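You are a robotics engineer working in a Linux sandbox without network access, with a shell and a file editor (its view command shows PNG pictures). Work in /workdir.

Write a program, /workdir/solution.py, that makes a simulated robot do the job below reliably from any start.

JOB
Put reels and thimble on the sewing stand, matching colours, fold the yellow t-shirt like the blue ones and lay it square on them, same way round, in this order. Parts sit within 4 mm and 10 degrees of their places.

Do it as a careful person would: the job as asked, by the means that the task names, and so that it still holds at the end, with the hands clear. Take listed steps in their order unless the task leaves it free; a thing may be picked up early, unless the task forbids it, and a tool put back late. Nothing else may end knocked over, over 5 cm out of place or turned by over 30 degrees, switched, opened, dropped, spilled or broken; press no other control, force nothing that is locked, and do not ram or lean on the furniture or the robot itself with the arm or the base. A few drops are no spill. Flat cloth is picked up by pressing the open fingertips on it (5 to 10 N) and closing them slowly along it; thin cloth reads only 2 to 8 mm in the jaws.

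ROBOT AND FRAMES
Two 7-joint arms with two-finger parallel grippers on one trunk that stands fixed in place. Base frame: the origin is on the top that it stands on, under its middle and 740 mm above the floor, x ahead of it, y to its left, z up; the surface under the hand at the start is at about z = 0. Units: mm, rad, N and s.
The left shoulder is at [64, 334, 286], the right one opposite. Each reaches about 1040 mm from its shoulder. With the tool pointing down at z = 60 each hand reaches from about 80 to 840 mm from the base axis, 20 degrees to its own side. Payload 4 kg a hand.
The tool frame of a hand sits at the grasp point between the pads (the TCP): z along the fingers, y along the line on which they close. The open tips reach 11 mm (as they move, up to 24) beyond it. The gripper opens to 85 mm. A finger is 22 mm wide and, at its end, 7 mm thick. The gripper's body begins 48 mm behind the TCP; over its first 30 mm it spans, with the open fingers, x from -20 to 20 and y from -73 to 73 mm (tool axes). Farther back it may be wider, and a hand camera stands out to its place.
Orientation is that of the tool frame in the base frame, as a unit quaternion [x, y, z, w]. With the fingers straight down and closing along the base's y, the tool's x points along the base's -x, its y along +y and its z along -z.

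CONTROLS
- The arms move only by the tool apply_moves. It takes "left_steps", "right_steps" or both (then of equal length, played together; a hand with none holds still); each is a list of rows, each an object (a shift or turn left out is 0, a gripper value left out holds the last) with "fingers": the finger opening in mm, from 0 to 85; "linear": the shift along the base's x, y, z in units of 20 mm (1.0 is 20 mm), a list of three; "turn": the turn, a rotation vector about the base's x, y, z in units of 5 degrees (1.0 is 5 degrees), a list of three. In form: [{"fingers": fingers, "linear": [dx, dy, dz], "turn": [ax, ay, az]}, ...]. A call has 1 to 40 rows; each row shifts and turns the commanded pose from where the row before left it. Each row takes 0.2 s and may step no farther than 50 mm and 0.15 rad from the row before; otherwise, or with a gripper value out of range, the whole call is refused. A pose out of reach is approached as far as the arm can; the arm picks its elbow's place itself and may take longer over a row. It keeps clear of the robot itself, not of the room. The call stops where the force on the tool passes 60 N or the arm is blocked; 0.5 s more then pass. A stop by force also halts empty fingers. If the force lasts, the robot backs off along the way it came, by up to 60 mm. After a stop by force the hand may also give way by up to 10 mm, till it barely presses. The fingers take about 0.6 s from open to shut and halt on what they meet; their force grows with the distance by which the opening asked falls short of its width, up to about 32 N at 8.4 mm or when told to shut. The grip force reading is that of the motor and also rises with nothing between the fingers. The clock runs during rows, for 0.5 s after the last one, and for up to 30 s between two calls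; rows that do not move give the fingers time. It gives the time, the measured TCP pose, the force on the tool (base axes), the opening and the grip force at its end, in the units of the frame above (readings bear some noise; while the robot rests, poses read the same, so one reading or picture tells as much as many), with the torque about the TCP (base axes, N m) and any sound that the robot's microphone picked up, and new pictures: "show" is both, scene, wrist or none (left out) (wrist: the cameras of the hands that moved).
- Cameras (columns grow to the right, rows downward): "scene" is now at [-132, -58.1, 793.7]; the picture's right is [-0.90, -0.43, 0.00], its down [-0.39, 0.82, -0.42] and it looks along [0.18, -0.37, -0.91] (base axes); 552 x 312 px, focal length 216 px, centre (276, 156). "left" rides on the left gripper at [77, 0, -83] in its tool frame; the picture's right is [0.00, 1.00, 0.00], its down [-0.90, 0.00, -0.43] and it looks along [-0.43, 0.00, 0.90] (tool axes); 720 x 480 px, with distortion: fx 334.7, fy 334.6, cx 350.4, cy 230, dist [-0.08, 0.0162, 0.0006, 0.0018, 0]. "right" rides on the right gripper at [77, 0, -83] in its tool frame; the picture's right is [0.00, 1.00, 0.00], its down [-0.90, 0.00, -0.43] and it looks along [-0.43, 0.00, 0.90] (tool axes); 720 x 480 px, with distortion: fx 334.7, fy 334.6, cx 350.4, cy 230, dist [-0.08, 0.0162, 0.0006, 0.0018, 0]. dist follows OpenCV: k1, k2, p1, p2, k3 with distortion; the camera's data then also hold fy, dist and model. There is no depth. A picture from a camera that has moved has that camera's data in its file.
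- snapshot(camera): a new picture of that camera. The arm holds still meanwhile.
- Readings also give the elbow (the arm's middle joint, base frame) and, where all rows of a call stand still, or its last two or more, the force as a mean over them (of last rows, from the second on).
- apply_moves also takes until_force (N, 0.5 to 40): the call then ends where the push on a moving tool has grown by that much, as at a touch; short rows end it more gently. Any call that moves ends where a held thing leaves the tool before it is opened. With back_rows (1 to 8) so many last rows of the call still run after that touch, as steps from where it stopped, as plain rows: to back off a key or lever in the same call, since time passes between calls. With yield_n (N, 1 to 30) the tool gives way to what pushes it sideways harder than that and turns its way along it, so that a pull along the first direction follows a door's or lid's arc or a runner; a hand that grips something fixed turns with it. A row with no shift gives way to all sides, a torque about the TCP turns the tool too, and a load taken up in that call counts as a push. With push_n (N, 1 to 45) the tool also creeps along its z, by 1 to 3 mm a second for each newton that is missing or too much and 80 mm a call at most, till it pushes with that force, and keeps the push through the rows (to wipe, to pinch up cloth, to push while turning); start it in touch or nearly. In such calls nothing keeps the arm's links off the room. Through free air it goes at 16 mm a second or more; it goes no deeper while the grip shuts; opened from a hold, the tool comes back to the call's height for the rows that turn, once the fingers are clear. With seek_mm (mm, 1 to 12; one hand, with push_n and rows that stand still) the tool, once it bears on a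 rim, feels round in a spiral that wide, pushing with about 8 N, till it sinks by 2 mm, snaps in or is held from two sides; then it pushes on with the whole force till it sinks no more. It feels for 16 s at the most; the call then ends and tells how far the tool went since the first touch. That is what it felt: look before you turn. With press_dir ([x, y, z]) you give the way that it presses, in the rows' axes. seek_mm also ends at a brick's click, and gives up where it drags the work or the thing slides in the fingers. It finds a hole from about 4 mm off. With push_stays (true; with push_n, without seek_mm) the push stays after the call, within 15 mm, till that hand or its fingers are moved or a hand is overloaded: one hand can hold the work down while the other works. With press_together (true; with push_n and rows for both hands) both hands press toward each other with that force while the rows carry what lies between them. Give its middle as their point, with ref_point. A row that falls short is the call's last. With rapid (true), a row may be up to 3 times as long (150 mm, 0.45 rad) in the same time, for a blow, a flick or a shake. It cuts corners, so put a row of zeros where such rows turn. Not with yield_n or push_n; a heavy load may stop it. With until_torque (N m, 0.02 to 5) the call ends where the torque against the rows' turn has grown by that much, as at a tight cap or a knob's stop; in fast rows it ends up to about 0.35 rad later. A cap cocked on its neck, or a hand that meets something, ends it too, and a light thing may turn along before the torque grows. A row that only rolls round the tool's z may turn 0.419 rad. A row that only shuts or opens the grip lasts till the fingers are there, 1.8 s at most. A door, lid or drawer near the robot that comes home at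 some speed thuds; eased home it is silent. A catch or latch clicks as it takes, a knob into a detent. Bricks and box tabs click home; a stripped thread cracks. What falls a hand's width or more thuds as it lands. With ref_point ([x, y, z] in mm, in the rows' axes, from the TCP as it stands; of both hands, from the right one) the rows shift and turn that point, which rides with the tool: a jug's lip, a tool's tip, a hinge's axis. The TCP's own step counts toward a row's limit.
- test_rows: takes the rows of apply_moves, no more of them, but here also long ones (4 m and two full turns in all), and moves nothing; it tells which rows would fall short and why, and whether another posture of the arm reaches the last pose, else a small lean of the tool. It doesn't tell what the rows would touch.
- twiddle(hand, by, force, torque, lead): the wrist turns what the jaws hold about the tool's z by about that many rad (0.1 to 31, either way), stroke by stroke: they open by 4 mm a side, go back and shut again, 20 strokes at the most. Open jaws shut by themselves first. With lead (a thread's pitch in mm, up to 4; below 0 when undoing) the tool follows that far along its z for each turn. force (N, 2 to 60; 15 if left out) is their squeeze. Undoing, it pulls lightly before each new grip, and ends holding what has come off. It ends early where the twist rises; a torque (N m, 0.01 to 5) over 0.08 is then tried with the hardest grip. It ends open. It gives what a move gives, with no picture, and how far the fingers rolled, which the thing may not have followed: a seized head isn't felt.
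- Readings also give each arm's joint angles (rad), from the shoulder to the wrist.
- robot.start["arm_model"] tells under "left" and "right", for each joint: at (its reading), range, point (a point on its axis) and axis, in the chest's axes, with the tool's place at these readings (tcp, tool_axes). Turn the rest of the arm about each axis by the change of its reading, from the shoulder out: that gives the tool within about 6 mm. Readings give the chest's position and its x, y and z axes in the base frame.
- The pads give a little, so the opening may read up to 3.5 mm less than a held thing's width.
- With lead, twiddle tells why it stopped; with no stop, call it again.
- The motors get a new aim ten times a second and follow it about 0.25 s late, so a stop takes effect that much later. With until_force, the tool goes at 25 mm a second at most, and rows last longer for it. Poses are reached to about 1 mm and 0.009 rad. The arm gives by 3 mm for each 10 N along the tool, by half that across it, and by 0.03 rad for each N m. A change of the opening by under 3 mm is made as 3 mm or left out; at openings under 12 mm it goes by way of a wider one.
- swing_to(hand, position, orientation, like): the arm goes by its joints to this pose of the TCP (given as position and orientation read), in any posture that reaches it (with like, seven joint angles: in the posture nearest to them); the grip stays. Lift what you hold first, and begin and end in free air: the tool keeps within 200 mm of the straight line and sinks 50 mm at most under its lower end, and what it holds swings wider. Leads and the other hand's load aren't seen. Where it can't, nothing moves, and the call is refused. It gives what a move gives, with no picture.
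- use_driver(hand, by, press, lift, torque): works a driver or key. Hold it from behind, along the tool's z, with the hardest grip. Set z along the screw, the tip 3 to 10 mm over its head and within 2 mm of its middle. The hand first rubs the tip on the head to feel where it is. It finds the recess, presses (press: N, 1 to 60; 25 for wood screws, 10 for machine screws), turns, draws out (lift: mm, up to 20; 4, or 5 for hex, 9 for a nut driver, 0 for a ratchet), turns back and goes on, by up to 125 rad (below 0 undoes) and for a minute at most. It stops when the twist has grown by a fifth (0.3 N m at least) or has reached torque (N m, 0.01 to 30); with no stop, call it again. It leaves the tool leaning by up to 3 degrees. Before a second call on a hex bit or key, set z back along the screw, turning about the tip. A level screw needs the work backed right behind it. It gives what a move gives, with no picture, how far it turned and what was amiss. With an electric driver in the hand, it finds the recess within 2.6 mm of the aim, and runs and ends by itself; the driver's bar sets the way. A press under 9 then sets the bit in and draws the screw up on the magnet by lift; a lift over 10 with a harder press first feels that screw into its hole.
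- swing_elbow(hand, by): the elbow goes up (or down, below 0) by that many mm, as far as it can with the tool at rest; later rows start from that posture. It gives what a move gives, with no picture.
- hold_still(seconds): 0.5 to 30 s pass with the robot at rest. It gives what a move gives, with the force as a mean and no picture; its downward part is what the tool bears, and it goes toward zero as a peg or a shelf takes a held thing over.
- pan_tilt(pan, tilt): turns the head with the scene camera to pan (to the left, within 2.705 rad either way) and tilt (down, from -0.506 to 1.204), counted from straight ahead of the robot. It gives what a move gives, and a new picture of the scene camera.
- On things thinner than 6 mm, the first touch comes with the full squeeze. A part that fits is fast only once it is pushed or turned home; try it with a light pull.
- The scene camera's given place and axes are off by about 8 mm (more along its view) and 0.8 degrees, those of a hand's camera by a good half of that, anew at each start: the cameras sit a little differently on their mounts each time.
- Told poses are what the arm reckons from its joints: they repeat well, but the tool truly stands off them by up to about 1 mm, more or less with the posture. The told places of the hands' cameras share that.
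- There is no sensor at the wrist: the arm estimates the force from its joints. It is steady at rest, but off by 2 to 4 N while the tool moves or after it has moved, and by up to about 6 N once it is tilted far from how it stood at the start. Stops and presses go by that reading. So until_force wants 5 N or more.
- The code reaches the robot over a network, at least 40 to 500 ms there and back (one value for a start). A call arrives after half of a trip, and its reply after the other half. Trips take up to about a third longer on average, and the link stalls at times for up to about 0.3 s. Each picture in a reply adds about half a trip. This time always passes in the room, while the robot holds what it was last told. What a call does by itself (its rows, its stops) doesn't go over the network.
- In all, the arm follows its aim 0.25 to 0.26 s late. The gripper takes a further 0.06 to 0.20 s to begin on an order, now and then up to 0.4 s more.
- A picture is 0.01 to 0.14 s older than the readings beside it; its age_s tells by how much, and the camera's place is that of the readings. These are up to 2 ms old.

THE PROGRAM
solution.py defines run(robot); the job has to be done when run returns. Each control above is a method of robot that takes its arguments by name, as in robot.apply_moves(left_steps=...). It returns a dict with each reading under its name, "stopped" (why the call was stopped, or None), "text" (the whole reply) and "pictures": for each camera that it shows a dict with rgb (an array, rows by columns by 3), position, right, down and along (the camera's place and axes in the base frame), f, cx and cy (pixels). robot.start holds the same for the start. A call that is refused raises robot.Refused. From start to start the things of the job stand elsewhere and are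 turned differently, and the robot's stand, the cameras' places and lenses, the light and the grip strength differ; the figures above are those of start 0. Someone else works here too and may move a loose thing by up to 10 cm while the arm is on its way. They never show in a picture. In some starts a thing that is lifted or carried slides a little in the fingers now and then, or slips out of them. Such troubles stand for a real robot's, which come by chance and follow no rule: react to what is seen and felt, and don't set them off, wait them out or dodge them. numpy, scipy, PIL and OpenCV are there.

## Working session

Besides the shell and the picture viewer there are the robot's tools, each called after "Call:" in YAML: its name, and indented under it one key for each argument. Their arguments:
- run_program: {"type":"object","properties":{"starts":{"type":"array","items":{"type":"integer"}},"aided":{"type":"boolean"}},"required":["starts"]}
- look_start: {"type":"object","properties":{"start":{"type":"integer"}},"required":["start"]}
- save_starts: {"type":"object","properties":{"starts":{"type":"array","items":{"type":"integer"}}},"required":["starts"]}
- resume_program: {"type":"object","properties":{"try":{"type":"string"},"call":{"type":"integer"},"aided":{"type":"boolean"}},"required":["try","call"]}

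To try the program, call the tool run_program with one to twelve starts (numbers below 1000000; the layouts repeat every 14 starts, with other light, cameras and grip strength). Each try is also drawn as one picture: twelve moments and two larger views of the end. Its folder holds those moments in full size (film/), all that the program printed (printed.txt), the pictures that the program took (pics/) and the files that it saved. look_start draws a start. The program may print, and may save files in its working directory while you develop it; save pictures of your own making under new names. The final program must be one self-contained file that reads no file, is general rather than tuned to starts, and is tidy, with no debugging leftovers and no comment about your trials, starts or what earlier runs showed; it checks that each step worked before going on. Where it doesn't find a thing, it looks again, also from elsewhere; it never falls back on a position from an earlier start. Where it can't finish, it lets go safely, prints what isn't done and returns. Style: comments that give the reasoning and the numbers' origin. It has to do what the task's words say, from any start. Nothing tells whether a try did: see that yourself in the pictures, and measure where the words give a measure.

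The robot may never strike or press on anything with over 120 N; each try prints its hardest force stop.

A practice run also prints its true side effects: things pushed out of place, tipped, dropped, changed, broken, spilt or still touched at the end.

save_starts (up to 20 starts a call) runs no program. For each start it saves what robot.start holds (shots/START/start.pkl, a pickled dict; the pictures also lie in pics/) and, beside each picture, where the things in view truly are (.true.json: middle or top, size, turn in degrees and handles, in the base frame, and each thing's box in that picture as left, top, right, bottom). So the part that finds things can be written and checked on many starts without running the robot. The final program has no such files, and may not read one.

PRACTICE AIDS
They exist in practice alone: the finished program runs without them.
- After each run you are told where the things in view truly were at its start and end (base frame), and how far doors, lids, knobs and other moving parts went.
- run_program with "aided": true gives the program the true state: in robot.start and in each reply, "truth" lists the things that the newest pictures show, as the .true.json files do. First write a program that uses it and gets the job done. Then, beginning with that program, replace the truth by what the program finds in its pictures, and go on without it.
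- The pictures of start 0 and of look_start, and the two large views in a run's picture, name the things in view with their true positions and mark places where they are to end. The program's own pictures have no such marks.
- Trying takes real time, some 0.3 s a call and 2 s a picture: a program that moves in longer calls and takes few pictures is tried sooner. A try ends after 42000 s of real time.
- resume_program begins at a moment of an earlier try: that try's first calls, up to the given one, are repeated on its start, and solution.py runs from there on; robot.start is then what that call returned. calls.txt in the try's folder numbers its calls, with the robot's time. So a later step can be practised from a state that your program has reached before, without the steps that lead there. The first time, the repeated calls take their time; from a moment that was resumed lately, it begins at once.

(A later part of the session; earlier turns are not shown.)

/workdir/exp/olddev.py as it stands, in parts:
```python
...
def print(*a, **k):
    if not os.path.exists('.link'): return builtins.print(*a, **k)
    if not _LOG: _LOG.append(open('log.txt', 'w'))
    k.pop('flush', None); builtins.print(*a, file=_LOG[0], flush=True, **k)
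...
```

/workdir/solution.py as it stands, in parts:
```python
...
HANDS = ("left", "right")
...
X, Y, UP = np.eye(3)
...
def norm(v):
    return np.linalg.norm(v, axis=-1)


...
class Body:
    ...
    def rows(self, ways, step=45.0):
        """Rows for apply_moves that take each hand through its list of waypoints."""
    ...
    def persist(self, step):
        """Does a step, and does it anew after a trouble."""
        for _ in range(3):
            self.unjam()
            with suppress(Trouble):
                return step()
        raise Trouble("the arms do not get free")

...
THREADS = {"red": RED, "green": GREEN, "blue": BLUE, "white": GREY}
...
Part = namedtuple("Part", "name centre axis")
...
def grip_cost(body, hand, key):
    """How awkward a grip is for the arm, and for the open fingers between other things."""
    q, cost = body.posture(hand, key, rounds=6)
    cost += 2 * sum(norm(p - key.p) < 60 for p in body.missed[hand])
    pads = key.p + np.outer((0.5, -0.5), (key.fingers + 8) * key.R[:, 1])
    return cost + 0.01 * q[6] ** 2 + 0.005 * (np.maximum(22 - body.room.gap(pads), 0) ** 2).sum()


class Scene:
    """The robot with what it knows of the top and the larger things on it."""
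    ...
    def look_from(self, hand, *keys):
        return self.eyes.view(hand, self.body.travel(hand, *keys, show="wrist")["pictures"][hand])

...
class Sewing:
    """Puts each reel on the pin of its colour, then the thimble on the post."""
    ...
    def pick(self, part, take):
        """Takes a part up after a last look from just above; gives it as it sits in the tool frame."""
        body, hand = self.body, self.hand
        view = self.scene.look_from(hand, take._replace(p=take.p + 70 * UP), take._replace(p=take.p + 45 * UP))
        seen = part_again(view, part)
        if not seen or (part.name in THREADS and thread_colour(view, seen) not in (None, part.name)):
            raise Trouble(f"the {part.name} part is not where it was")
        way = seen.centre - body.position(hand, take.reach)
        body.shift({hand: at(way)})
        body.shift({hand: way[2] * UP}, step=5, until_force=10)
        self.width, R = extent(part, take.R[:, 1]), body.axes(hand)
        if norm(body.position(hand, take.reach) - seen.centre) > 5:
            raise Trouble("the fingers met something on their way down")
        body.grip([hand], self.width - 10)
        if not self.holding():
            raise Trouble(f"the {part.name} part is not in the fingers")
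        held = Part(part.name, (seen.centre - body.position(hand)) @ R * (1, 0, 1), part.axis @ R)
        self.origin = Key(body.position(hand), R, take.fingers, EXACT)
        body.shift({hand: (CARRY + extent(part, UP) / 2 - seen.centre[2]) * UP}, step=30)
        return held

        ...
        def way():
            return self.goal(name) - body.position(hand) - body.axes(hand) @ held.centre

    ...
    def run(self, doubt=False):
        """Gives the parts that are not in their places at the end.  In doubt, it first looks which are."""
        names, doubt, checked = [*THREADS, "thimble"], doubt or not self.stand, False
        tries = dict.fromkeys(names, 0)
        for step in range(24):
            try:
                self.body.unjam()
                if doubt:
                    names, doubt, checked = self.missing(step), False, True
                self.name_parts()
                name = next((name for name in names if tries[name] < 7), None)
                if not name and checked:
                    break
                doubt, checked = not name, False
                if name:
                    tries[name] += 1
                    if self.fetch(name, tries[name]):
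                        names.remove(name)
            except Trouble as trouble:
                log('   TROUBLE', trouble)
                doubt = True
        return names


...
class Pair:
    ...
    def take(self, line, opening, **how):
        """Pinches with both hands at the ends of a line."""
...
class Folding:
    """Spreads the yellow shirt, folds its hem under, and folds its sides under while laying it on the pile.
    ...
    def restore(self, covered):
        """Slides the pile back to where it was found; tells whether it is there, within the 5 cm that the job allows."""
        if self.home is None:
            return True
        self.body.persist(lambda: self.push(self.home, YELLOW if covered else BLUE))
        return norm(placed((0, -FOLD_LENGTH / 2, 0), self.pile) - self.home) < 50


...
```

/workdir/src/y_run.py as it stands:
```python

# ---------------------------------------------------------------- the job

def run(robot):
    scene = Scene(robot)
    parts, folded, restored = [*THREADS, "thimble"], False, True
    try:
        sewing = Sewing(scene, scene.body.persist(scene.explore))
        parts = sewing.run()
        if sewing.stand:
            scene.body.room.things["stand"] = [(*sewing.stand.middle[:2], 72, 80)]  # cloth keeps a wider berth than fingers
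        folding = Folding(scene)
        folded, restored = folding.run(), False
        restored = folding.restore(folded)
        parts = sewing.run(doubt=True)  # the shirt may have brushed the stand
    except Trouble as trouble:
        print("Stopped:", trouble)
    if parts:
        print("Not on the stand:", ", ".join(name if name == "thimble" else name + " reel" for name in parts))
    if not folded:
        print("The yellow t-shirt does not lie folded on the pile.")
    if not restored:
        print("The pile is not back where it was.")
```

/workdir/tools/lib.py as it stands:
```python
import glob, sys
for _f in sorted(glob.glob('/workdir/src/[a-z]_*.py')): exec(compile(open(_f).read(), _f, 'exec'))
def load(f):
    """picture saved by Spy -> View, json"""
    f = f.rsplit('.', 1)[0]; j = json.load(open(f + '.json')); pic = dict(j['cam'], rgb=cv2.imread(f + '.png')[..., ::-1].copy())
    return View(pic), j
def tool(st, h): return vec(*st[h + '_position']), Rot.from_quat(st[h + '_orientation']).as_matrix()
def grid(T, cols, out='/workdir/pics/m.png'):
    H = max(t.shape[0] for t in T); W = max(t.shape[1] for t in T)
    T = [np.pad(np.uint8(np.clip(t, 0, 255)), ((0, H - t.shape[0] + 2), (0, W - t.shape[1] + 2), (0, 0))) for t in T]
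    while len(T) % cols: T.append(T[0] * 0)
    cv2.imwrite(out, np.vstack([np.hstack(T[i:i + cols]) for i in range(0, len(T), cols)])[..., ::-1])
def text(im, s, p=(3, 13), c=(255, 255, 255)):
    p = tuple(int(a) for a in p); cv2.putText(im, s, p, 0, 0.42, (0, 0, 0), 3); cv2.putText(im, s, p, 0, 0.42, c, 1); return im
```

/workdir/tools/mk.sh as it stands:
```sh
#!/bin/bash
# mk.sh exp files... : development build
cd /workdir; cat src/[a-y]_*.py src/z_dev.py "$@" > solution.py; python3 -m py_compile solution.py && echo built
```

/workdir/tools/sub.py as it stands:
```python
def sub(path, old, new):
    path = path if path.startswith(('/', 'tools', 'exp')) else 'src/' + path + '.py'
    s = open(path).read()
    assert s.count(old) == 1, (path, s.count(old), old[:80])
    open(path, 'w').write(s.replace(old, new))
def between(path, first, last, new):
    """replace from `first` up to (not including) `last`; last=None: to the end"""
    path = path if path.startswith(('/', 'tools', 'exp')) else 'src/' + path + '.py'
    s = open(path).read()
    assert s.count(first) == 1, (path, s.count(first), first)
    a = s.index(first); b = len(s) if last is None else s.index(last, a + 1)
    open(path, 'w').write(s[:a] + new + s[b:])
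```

```bash
cd /workdir && cat > /tmp/v.py <<'E'
exec(open('/workdir/tools/lib.py').read())
T=[]
for f in ('2/v062','2/v060','11/v014','11/v011','0/v035','0/v036'):
    g=glob.glob('/workdir/runs/036_start'+f+'*.png')[0]; T.append(text(cv2.resize(cv2.imread(g)[...,::-1],(480,320),interpolation=cv2.INTER_AREA).copy(), f))
grid(T,3)
E
python3 /tmp/v.py; grep -B12 -A14 "TROUBLE stopped" runs/036_start2/log.txt | cut -c1-150 | grep -v " pic "; grep -B4 "TROUBLE stopped" runs/036_start8/log.txt | cut -c1-230; grep -o "hardest press[^']*" runs/036*/log.txt | sort | uniq -c; sed -n 1,97p src/b_motion.py
```

```text
   FETCH blue 2
#68 look_from 6 t143 +2.3 r2 r:[364,-776,181] w85.2 F[-1.7,-1.1,0.9] q[-0.9,0.7,0.1,1.3,-0.0,1.2,1.0]  
#69 look_from 11 t146 +3.2 r3 r:[290,-653,168] w85.2 F[1.6,-2.5,-0.2] q[0.1,0.3,1.0,2.3,0.2,0.2,-0.6]  
#70 raise_elbow:swing_elbow 0 t151 +4.6 r2 r:[290,-653,168] w85.2 F[1.8,-1.5,-0.3] q[0.0,0.3,0.9,2.3,0.4,0.2,-0.8]  ['right hand out of reach, approac
#71 look_from 3 t152 +1.4 r1 r:[309,-723,148] w85.2 F[0.4,-3.2,-0.8] q[-0.0,0.6,0.9,2.2,0.2,0.1,-1.0]  
#72 raise_elbow:swing_elbow 0 t156 +3.8 r2 r:[310,-722,148] w85.2 F[0.5,-2.2,0.0] q[-0.3,0.4,0.5,2.2,1.3,0.3,-2.1]  ['right hand out of reach, approac
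#73 look_from 25 t163 +7.0 r5 r:[179,-814,151] w85.2 F[1.2,-1.1,-1.0] q[-2.3,0.8,-1.0,1.9,0.1,0.5,1.2] stopped in row 25 (right hand): the arm was blo
   TROUBLE stopped in row 25 (right hand): the arm was blocked (upper arm on something outside); the commanded pose is now the measured one
#74 unjam 2 t164 +1.2 r1 r:[177,-892,203] w85.2 F[0.8,0.2,0.4] q[-2.2,0.8,-0.9,1.6,0.1,0.7,1.2]  ['hardest press of base, trunk or arm so far: 84 N', 
#75 unjam:swing_to 0 t171 +6.2 r4 r:[508,-375,380] w85.2 F[-1.5,-3.2,0.0] q[-0.1,0.3,-0.0,1.2,0.0,1.6,-0.0]  ['hardest press of base, trunk or arm so 
#76 look_from 11 t175 +3.9 r3 r:[154,-633,171] w85.2 F[-0.3,-2.2,0.4] q[-1.2,0.2,0.4,2.1,-0.4,0.9,1.8]  ['hardest press of base, trunk or arm so far: 
   FETCH blue 3
#77 survey 9 t178 +2.9 r3 l:[459,-109,420] w85.2 F[0.0,0.2,0.8] q[0.8,0.8,0.4,0.4,-0.4,2.0,-0.8] r:[460,-681,420] w85.2 F[-1.0,-1.3,-2.4] q[-0.6,0.6,0
#78 survey 7 t181 +3.4 r3 l:[461,177,419] w85.2 F[0.9,-1.0,-0.6] q[0.5,0.4,0.4,1.0,-0.2,1.9,-0.2] r:[459,-397,420] w85.2 F[0.1,-1.7,1.2] q[-0.0,0.4,0.
#79 look_from 10 t194 +12.8 r9 r:[201,-658,181] w85.2 F[-0.7,-1.7,0.4] q[-0.8,0.3,0.5,2.0,-0.1,0.9,1.3]  ['hardest press of base, trunk or arm so far:
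#80 look_from 8 t196 +2.6 r2 r:[162,-686,182] w85.2 F[-0.4,-0.5,0.7] q[-0.7,0.4,0.7,1.9,-0.3,1.0,0.6]  ['hardest press of base, trunk or arm so far: 8
#86 pick 3 t199 +1.2 r1 r:[310,-594,111] w27.2 F[-1.5,-0.4,0.4] q[-0.8,0.4,-0.0,2.1,0.0,0.7,0.0]  
#87 seat 8 t200 +1.3 r1 r:[176,-656,110] w18.4 F[-1.2,0.2,1.2] q[-1.2,0.4,0.1,2.1,-0.1,0.6,0.2] stopped in row 4 (right hand): the held thing left the tool ['heard: thud']
#88 let_go 2 t202 +1.3 r1 r:[176,-656,110] w23.2 F[-1.4,-0.6,0.8] q[-1.2,0.4,0.1,2.1,-0.1,0.6,0.2]  
#89 let_go 2 t203 +1.0 r1 r:[176,-656,140] w23.2 F[-1.0,-0.2,-2.2] q[-1.2,0.3,0.1,2.1,-0.1,0.7,0.1]  
   TROUBLE stopped in row 4 (right hand): the held thing left the tool; the commanded pose is now the measured one
    129 runs/036_start2/log.txt:hardest press of base, trunk or arm so far: 84 N


# ---------------------------------------------------------------- the arms

TIP = 24.0          # shut fingertips reach this far beyond the TCP (data sheet)
BITE = 17.0         # pinched cloth sits this far beyond the TCP, just inside the tips

# A waypoint: the point `reach` mm along the fingers goes to p.  R is the wished
# orientation; `firm` weighs it about the tool's x, y and z, so that a hand that
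# is far out or close to its own base may lean where the step allows it.
# On the way there the wrist may `unwind` from its stop by a whole turn.  If it
# may not, it keeps to the turn that it has, or to that of the posture `like`.
Key = namedtuple("Key", "p R fingers firm reach unwind like", defaults=(None, None, (1, 1, 1), 0.0, True, None))
EXACT = (40, 40, 40)


def finger_reach(opening):
    """How far the tips stand beyond the TCP: they swing on an arc, from 24 mm shut to 11 mm open."""
    return TIP - 13.0 * (opening / 85.0) ** 2.5


def on_mast(z):
    """The middle of the head's mast, which leans back by 1 in 5 (measured in pictures)."""
    return (12 - 0.2 * z) * X + z * UP


class Arm:
    """Kinematics from robot.start["arm_model"], with balls for the arm's bulk."""

    # (link, height in the upright arm above the shoulder, radius), sized from pictures of the arm
    LINK_BALLS = ((1, 105, 50), (1, 210, 48), (2, 315, 48), (2, 421, 58),
                  (3, 525, 46), (3, 630, 42), (4, 735, 48), (5, 810, 42))
    # (x, y, z in the tool frame, radius): flange, its sensor head, gripper body,
    # knuckles, hand camera and, last, the fingers
    TOOL_BALLS = ((0, 0, -165, 44), (55, 25, -165, 24), (55, -25, -165, 24), (-35, 0, -125, 30),
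                  (0, 0, -100, 42), (0, 42, -62, 24), (0, -42, -62, 24), (82, 0, -93, 28),
                  (0, 0, -25, 24), (0, 0, 8, 15))

    def __init__(self, hand, model, chest):
        self.side = SIDE[hand]
        self.limits = np.array(model["range"], float)
        self.rest = np.array(model["at"], float)
        self.points = np.array(model["point"]) + chest
        self.cross = np.array([np.cross(np.eye(3), a) for a in unit(model["axis"])])
        self.tcp = np.array(model["tcp"]) + chest
        self.axes = Rot.from_matrix(np.array(model["tool_axes"]).T).as_matrix()
        self.shoulder = at(self.points[0], self.points[1, 2])
        R, t = (a[0] for a in self._links(np.zeros((1, 7))))
        self.link = np.array([b[0] for b in self.LINK_BALLS] + [6] * len(self.TOOL_BALLS))
        self.radius = np.array([b[-1] for b in self.LINK_BALLS + self.TOOL_BALLS], float)
        # The room kept from the other arm: the robot's own guard stops two links 22 mm apart, two hands 5 mm apart.
        self.berth = self.radius + np.where(self.link < 6, 32, 14)
        self.centres = np.array([R[k].T @ (self.shoulder + h * UP - t[k]) for k, h, _ in self.LINK_BALLS]
                                + [self.tcp + self.axes @ b[:3] for b in self.TOOL_BALLS])

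    def _links(self, Q):
        angle = (Q - self.rest)[:, :, None, None]
        R = np.eye(3) + np.sin(angle) * self.cross + (1 - np.cos(angle)) * (self.cross @ self.cross)
        t = self.points[..., None] - R @ self.points[..., None]
        for k in range(1, 7):
            t[:, k] = R[:, k - 1] @ t[:, k] + t[:, k - 1]
            R[:, k] = R[:, k - 1] @ R[:, k]
        return R, t[..., 0]

    def poses(self, Q):
        """TCP, tool axes and ball centres for each row of joint angles."""
        R, t = self._links(Q)
        balls = (R[:, self.link] @ self.centres[..., None])[..., 0] + t[:, self.link]
        return R[:, 6] @ self.tcp + t[:, 6], R[:, 6] @ self.axes, balls

    def pose(self, q):
        return tuple(a[0] for a in self.poses(q[None]))

    def elbow_up(self, tcp, R):
        """Closed-form posture with the elbow on top; it ignores the links' 12 mm offsets."""
        upper, fore, hand = (norm(a - b) for a, b in ((self.points[3], self.points[1]),
                                                      (self.points[5], self.points[3]),
                                                      (self.tcp, self.points[5])))
        wrist = tcp - hand * R[:, 2] - self.shoulder
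        bend = np.arccos(np.clip((wrist @ wrist - upper ** 2 - fore ** 2) / (2 * upper * fore), -0.8, 0.9))
        lift = (np.arctan2(norm(wrist[:2]), wrist[2])
                - np.arctan2(fore * np.sin(bend), upper + fore * np.cos(bend)))
        W = turn(Y, -lift - bend) @ turn(UP, -bearing(wrist)) @ R * (-1, -1, 1)
        q = vec(-self.side * bearing(wrist), lift, 0, bend, self.side * np.arctan2(W[1, 2], W[0, 2]),
                np.arccos(np.clip(W[2, 2], -1, 1)), self.side * np.arctan2(W[2, 1], -W[2, 0]))
        return np.clip(q, *self.limits.T)


class Room:
    """What the arms keep off: the top, upright cylinders on it, and walls."""

    def __init__(self, arms):
        # x, y, radius, height: the foot of the head's mast with its bracket, and the arms' feet
        self.fixed = [(-40, 0, 35, 120), (25, 0, 45, 120)] + [(*a.shoulder[:2], 55, 340) for a in arms]
        self.things = {}
        self.low, self.high = vec(-2000, -2000), vec(2000, 2000)
```

View /workdir/pics/m.png

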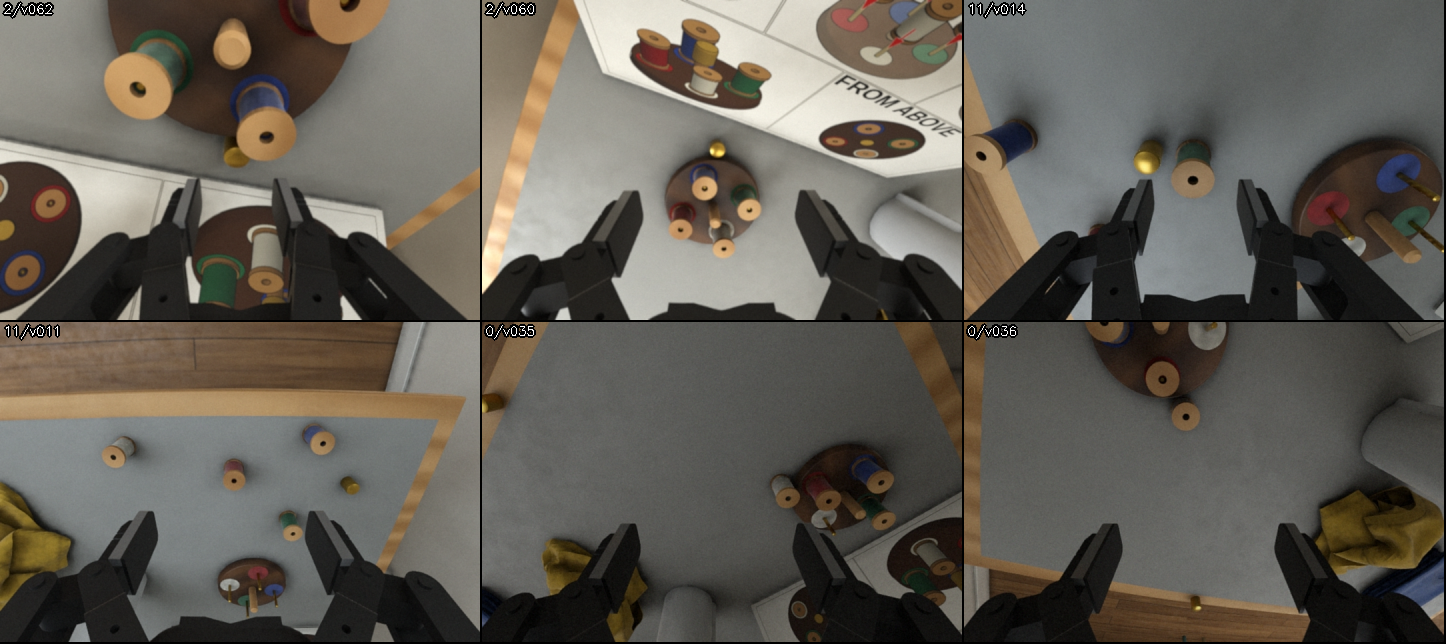

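```bash
cd /workdir && sed -n 108,169p src/b_motion.py; sed -n 260,398p src/b_motion.py; grep -E "^#(6[6-9]|7[0-3]) " runs/036_start2/log.txt | grep -v pic | cut -c1-420
```

```text
class Body:
    """The robot's newest readings, and moves through waypoints for one hand or both."""

    CLEARANCE = 14.0
    # Kept from each joint's ends, because the robot places the elbow a little
    # differently from this model.  The upper arm stays off the vertical, the
    # elbow off the stretched arm, and the wrist bends one way only.
    SPARE = np.array([(0.3, 0.3), (2.42, 0.3), (0.5, 0.5), (0.35, 0.1), (0.3, 0.3), (2.4, 0.1), (0.2, 0.2)])

    def __init__(self, robot):
        self.robot = robot
        self.state = dict(robot.start)
        chest = vec(*self.state["chest position"])
        self.arm = {h: Arm(h, self.state["arm_model"][h], chest) for h in HANDS}
        self.room = Room(self.arm.values())
        self.jammed, self.missed = set(), {h: [] for h in HANDS}

    def call(self, control, **arguments):
        try:
            reply = getattr(self.robot, control)(**arguments)
        except self.robot.Refused as refusal:
            raise Trouble(f"{control} was refused: {refusal}") from None
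        self.state.update(reply)
        return reply

    def position(self, hand, reach=0.0):
        return vec(*self.state[hand + "_position"]) + reach * self.axes(hand)[:, 2]

    def axes(self, hand):
        return Rot.from_quat(self.state[hand + "_orientation"]).as_matrix()

    def joints(self, hand):
        return vec(*self.state[hand + "_joint angles"])

    def opening(self, hand):
        return self.state[hand + "_grip_width"]

    def force(self, hand):
        return vec(*self.state[hand + "_ft_force"])

    def _strain(self, hand, Q, key, other):
        """Weighted misfits of the postures Q for a waypoint; `other` holds the other arm's balls."""
        arm = self.arm[hand]
        tcp, R, balls = arm.poses(Q)
        twist = Rot.from_matrix(key.R.T @ R).as_rotvec()
        low, high = arm.limits[:, 0] + self.SPARE[:, 0], arm.limits[:, 1] - self.SPARE[:, 1]
        gap = self.room.gap(balls)
        gap[:, :-2] = np.minimum(gap[:, :-2], balls[:, :-2, 2] + 6)
        gap[:, [0, -2, -1]] = np.inf  # the arm is joined to its foot, and the fingers are meant to touch
        tool = slice(len(arm.LINK_BALLS), None)
        own = norm(balls[:, tool, None] - balls[:, None, :3]) - arm.radius[:3]
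        gap[:, tool] = np.minimum(gap[:, tool], own.min(-1))
        crowding = [np.maximum(self.CLEARANCE + arm.radius - gap, 0)]
        if other is not None:
            apart = (norm(balls[:, :, None] - other) - arm.berth).min(-1)
            crowding.append(np.maximum(arm.berth - apart, 0))
        return np.hstack([0.5 * (tcp + key.reach * R[:, :, 2] - key.p), twist * key.firm,
                          30 * (np.maximum(Q - high, 0) + np.minimum(Q - low, 0)),
                          1.5 * Q[:, 2:3] * (0.25 + np.abs(np.sin(Q[:, 1:2]))), 0.12 * np.hstack(crowding)])

    def _settle(self, hand, q, key, other, rounds):
        """Damped Gauss-Newton steps on the strain; gives the posture and its cost."""
                    R = self.arm[h].pose(postures[h])[1]
                    if index == len(track) - 1 and norm(turn_between(R, key.R)) < 0.01:
                        R = key.R
                    tcp = origin[h] + (index + 1) / len(track) * (key.p - origin[h]) - key.reach * R[:, 2]
                    steps[h] = tcp - last[h][0], turn_between(last[h][1], R)
                    last[h] = tcp, R
                # A row may step 50 mm and 0.15 rad, in units of 20 mm and 5 degrees.
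                parts = int(max(max(norm(s) / 49.5, norm(w) / 0.149) for s, w in steps.values())) + 1
                for h, (shift, spin) in steps.items():
                    row = {"linear": (shift / parts / 20).tolist(), "turn": (np.degrees(spin) / parts / 5).tolist()}
                    if keys[h].fingers is not None:
                        row["fingers"] = float(keys[h].fingers)
                    rows[h] += [row] * parts
        return rows

    def play(self, rows, show="none", **options):
        """Runs rows, at most 40 or about 70 degrees of turning to a call; a stop not asked for is a trouble.
        The reply lists under "short" the hands that fell behind, which ends the rows too."""
        count = len(next(iter(rows.values())))
        turning = max(sum(norm(row.get("turn", [0])) for row in r) for r in rows.values())
        for some in np.array_split(np.arange(count), max(-(-count // 40), round(turning / 14))):
            for hand in rows if turning > 1 else ():
                self.raise_elbow(hand)
            aims = {h: self.position(h) + 20 * sum(vec(*r[k].get("linear", [0])) for k in some) for h, r in rows.items()}
            reply = self.call("apply_moves", **{h + "_steps": [r[k] for k in some] for h, r in rows.items()},
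                              show=show if some[-1] == count - 1 else "none", **options)
            short = [h for h in rows if norm(self.position(h) - aims[h]) > 25]
            if reply["stopped"]:
                self.jammed.update(h for h in rows if "blocked" in reply["stopped"])
                if "until_force" not in options and "push_n" not in options:
                    raise Trouble(reply["stopped"])
            if reply["stopped"] or short:
                break
        return {**reply, "short": short}

    def raise_elbow(self, hand, limit=0.42):
        """Turns of the tool swing the elbow sideways, while the plans count on it being within 10 cm of the top."""
        q = self.joints(hand)
        if abs(q[2]) * (0.25 + abs(np.sin(q[1]))) > limit:
            self.call("swing_elbow", hand=hand, by=150)
            q = self.joints(hand)
            if q[1] < 0 and abs(q[2]) > 1.2:
                self.jammed.add(hand)
                raise Trouble(f"the {hand} elbow went up on the far side of its shoulder")

    def move(self, ways, step=45.0, **options):
        """Takes each hand through its waypoints.  If one falls behind, an elbow may be in its way."""
        ways = {h: [way] if isinstance(way, Key) else way for h, way in ways.items()}
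        for elbows in ((), HANDS):
            for hand in elbows:
                self.raise_elbow(hand, 0.12)
            reply = self.play(self.rows(ways, step), **options)
            if not reply["short"]:
                return reply
        for hand in reply["short"]:
            self.jammed.add(hand)
            self.missed[hand].append(ways[hand][-1].p)
        raise Trouble(f"the {hand} hand did not get where it should")

    def _snags(self, hand, way):
        """How deep the arm would cut into a margin of 6 mm around anything, row by row."""
        arm, postures, depths = self.arm[hand], {h: self.joints(h) for h in HANDS}, []
        other = self.balls(OTHER[hand])
        for key in way:
            for postures in self._leg(postures, {hand: key}, 45.0):
                balls = self.balls(hand, postures[hand])
                gap = np.minimum(self.room.gap(balls), (norm(balls[:, None] - other) - arm.berth).min(1))
                # The robot's own guard stops a hand some 35 mm sooner at the foot of its arm.
                foot = norm(balls[:, :2] - arm.shoulder[:2]) - 90 + np.maximum(balls[:, 2] - 340, 0)
                gap[len(arm.LINK_BALLS):] = np.minimum(gap, foot)[len(arm.LINK_BALLS):]
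                cramped = 0.05 * max(230 - norm(balls[-1, :2] - arm.shoulder[:2]), 0)  # the arm is folded up tight there
                depths.append(np.maximum(arm.radius + 6 - gap, 0)[1:].max() + cramped)
        return depths

    def travel(self, hand, *keys, **options):
        """A move that goes round whatever stands in the straight way to its first waypoint."""
        here, goal = self.position(hand), keys[0].p
        halfway = self.arm[hand].pose((self.joints(hand) + self.posture(hand, keys[0])[0]) / 2)
        aside, best = unit(np.cross(UP, goal - here)), ([], self._snags(hand, keys[:1]))
        vias = [at(halfway[0], max(here[2], goal[2])), at(halfway[0], 380)]
        for via in vias + [(here + goal) / 2 + d * aside + 40 * UP for d in (110, -110, 240, -240)]:
            if any(best[1]):
                detour = [Key(via, halfway[1], keys[0].fingers)]
                best = min(best, (detour, self._snags(hand, detour + [keys[0]])), key=lambda way: sum(way[1]))
        if max(best[1]) > max(best[1][0], min(best[1][-1], 35), 16):  # the balls are 10 mm bulkier than the arm
            self.missed[hand].append(keys[-1].p)
            raise Trouble(f"there is no free way for the {hand} hand")
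        return self.move({hand: best[0] + list(keys)}, **options)

    def rest(self, hand, outward=0.1, reach=450, height=380):
        way = toward(SIDE[hand] * outward)
        return Key(at(self.arm[hand].shoulder + reach * way, height), tool_axes(-UP, way))

    def make_way(self, hand, keys):
        """Takes the other arm out of the room that this one needs at these waypoints."""
        other, radius = OTHER[hand], self.arm[hand].radius
        needed = np.array([self.balls(hand, self.posture(hand, key)[0]) for key in keys])

        def gap(q):
            return (norm(needed[:, :, None] - self.balls(other, q)) - radius - radius[:, None]).min()

        if gap(None) < 110:
            rests = [self.rest(other, a, *place) for a in (-0.3, 0.1, 0.5, 0.9) for place in ((300, 450), (450, 380))]
            costs = [cost + max(130 - gap(q), 0) / 100 + 0.01 * norm(q - self.joints(other))
                     for q, cost in (self.posture(other, rest, other=self.balls(hand)) for rest in rests)]
            self.travel(other, rests[np.argmin(costs)])

    def unjam(self):
        """Brings an arm that rows could not move on back to rest by its joints."""
        while self.jammed:
            hand = self.jammed.pop()
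            rest = self.rest(hand)
            for _ in range(3):
                away = 26 * UP + sum(20 * unit(at(self.position(hand) - p))
                                     for p in (self.arm[hand].shoulder, self.position(OTHER[hand])))
                self.call("apply_moves", **{hand + "_steps": [{"linear": (away / 20).tolist()}] * 2})
                with suppress(Trouble):
                    self.call("swing_to", hand=hand, position=rest.p.tolist(), like=self.posture(hand, rest)[0].tolist(),
                              orientation=Rot.from_matrix(rest.R).as_quat().tolist())
                    break

    def persist(self, step):
        """Does a step, and does it anew after a trouble."""
        for _ in range(3):
            self.unjam()
            with suppress(Trouble):
                return step()
        raise Trouble("the arms do not get free")

    def shift(self, shifts, step=45.0, fingers=None, **options):
        """A straight move of each hand by its own vector, without a turn."""
        count = int(max(norm(s) for s in shifts.values()) / step) + 1
        grip = {} if fingers is None else {"fingers": float(fingers)}
        return self.play({h: [{"linear": (s / count / 20).tolist(), **grip}] * count
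                          for h, s in shifts.items()}, **options)

    def grip(self, hands, *openings):
        """Takes the fingers through the openings given, a row for each."""
        return self.play({h: [{"fingers": float(w)} for w in openings] for h in hands})
#66 let_go 3 t138 +1.3 r1 r:[310,-776,140] w55.2 F[0.4,-0.4,-0.3] q[-0.8,0.7,0.4,1.5,-0.3,1.0,0.1]  
#67 look_from 10 t141 +2.8 r2 r:[152,-633,172] w85.2 F[-1.0,-1.7,0.7] q[-1.5,0.2,0.0,2.1,-0.3,0.9,1.8]  
#68 look_from 6 t143 +2.3 r2 r:[364,-776,181] w85.2 F[-1.7,-1.1,0.9] q[-0.9,0.7,0.1,1.3,-0.0,1.2,1.0]  
#69 look_from 11 t146 +3.2 r3 r:[290,-653,168] w85.2 F[1.6,-2.5,-0.2] q[0.1,0.3,1.0,2.3,0.2,0.2,-0.6]  
#70 raise_elbow:swing_elbow 0 t151 +4.6 r2 r:[290,-653,168] w85.2 F[1.8,-1.5,-0.3] q[0.0,0.3,0.9,2.3,0.4,0.2,-0.8]  ['right hand out of reach, approached as far as the arm can: row 1']
#71 look_from 3 t152 +1.4 r1 r:[309,-723,148] w85.2 F[0.4,-3.2,-0.8] q[-0.0,0.6,0.9,2.2,0.2,0.1,-1.0]  
#72 raise_elbow:swing_elbow 0 t156 +3.8 r2 r:[310,-722,148] w85.2 F[0.5,-2.2,0.0] q[-0.3,0.4,0.5,2.2,1.3,0.3,-2.1]  ['right hand out of reach, approached as far as the arm can: row 1']
#73 look_from 25 t163 +7.0 r5 r:[179,-814,151] w85.2 F[1.2,-1.1,-1.0] q[-2.3,0.8,-1.0,1.9,0.1,0.5,1.2] stopped in row 25 (right hand): the arm was blocked (upper arm on something outside) ['the right upper arm leant on something, up to 85 N', 'hardest press of base, trunk or arm so far: 84 N', 'stops so far: 1']
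```

```bash
cd /workdir && python3 - <<'E'
exec(open('tools/sub.py').read())
sub('b_motion', '''        self.jammed, self.missed = set(), {h: [] for h in HANDS}
''', '''        # The arms that are stuck, the places that a hand did not get to, and the grips that failed.
        self.jammed, self.missed, self.fumbled = set(), {h: [] for h in HANDS}, []
''')
sub('b_motion', '''        count = len(next(iter(rows.values())))
        turning = max(sum(norm(row.get("turn", [0])) for row in r) for r in rows.values())
        for some in np.array_split(np.arange(count), max(-(-count // 40), round(turning / 14))):
''', '''        turns = np.array([[norm(row.get("turn", [0])) for row in r] for r in rows.values()]).T
        count, turning = len(turns), turns.sum(0).max()
        calls = max(-(-count // 40), round(turning / 14))
        while max(some.sum(0).max() for some in np.array_split(turns, calls)) > 1.5 * 14:
            calls += 1
        for some in np.array_split(np.arange(count), calls):
''')
sub('e_scene', '''    pads = key.p + np.outer''', '''    # A failed grip is tried another way round: a neighbour may have been under a finger, or in the camera's way.
    alike = [old.R[:, 1] @ key.R[:, 1] for old in body.fumbled if norm(old.p - key.p) < 15]
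    cost += sum(0.3 * (cosine ** 2 + max(cosine, 0) ** 8) for cosine in alike)
    pads = key.p + np.outer''')
sub('f_parts', '''        body, hand = self.body, self.hand
        view = self.scene.look_from(hand, take._replace(p=take.p + 70 * UP), take._replace(p=take.p + 45 * UP))
''', '''        body, hand = self.body, self.hand
        body.fumbled.append(take)   # until it proves good
        view = self.scene.look_from(hand, take._replace(p=take.p + 70 * UP), take._replace(p=take.p + 45 * UP))
''')
sub('f_parts', '''        held = Part(part.name, (seen.centre - body''', '''        body.fumbled.pop()
        held = Part(part.name, (seen.centre - body''')
sub('f_parts', 'for step in range(24):', 'for step in range(32):')
sub('f_parts', 'if tries[name] < 7)', 'if tries[name] < 9)')
open('src/y_run.py','w').write('''

# ---------------------------------------------------------------- the job

def run(robot):
    scene = Scene(robot)
    parts, late, folded, restored = [*THREADS, "thimble"], [], False, True
    try:
        sewing = Sewing(scene, scene.body.persist(scene.explore))
        parts = sewing.run()
        if sewing.stand:
            scene.body.room.things["stand"] = [(*sewing.stand.middle[:2], 72, 80)]  # cloth keeps a wider berth than fingers
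        folding = Folding(scene)
        folded, restored = folding.run(), False
        restored = folding.restore(folded)
        still = sewing.run(doubt=True)  # the shirt may have brushed the stand
        parts, late = still, [name for name in parts if name not in still]
    except Trouble as trouble:
        print("Stopped:", trouble)
    for fault, names in (("Not on the stand:", parts), ("Put on the stand only after the work on the shirt:", late)):
        if names:
            print(fault, ", ".join(name if name == "thimble" else name + " reel" for name in names))
    if not folded:
        print("The yellow t-shirt does not lie folded on the pile.")
    if not restored:
        print("The pile is not back where it was.")
''')
E
tools/mk.sh exp/m1.py; echo "SEED = 0; KINDS = ['front', 'front', 'side', 'shirt', 'stand', 'reel', 'foot', 'leaflet']" >> solution.py
```

```text
built
```

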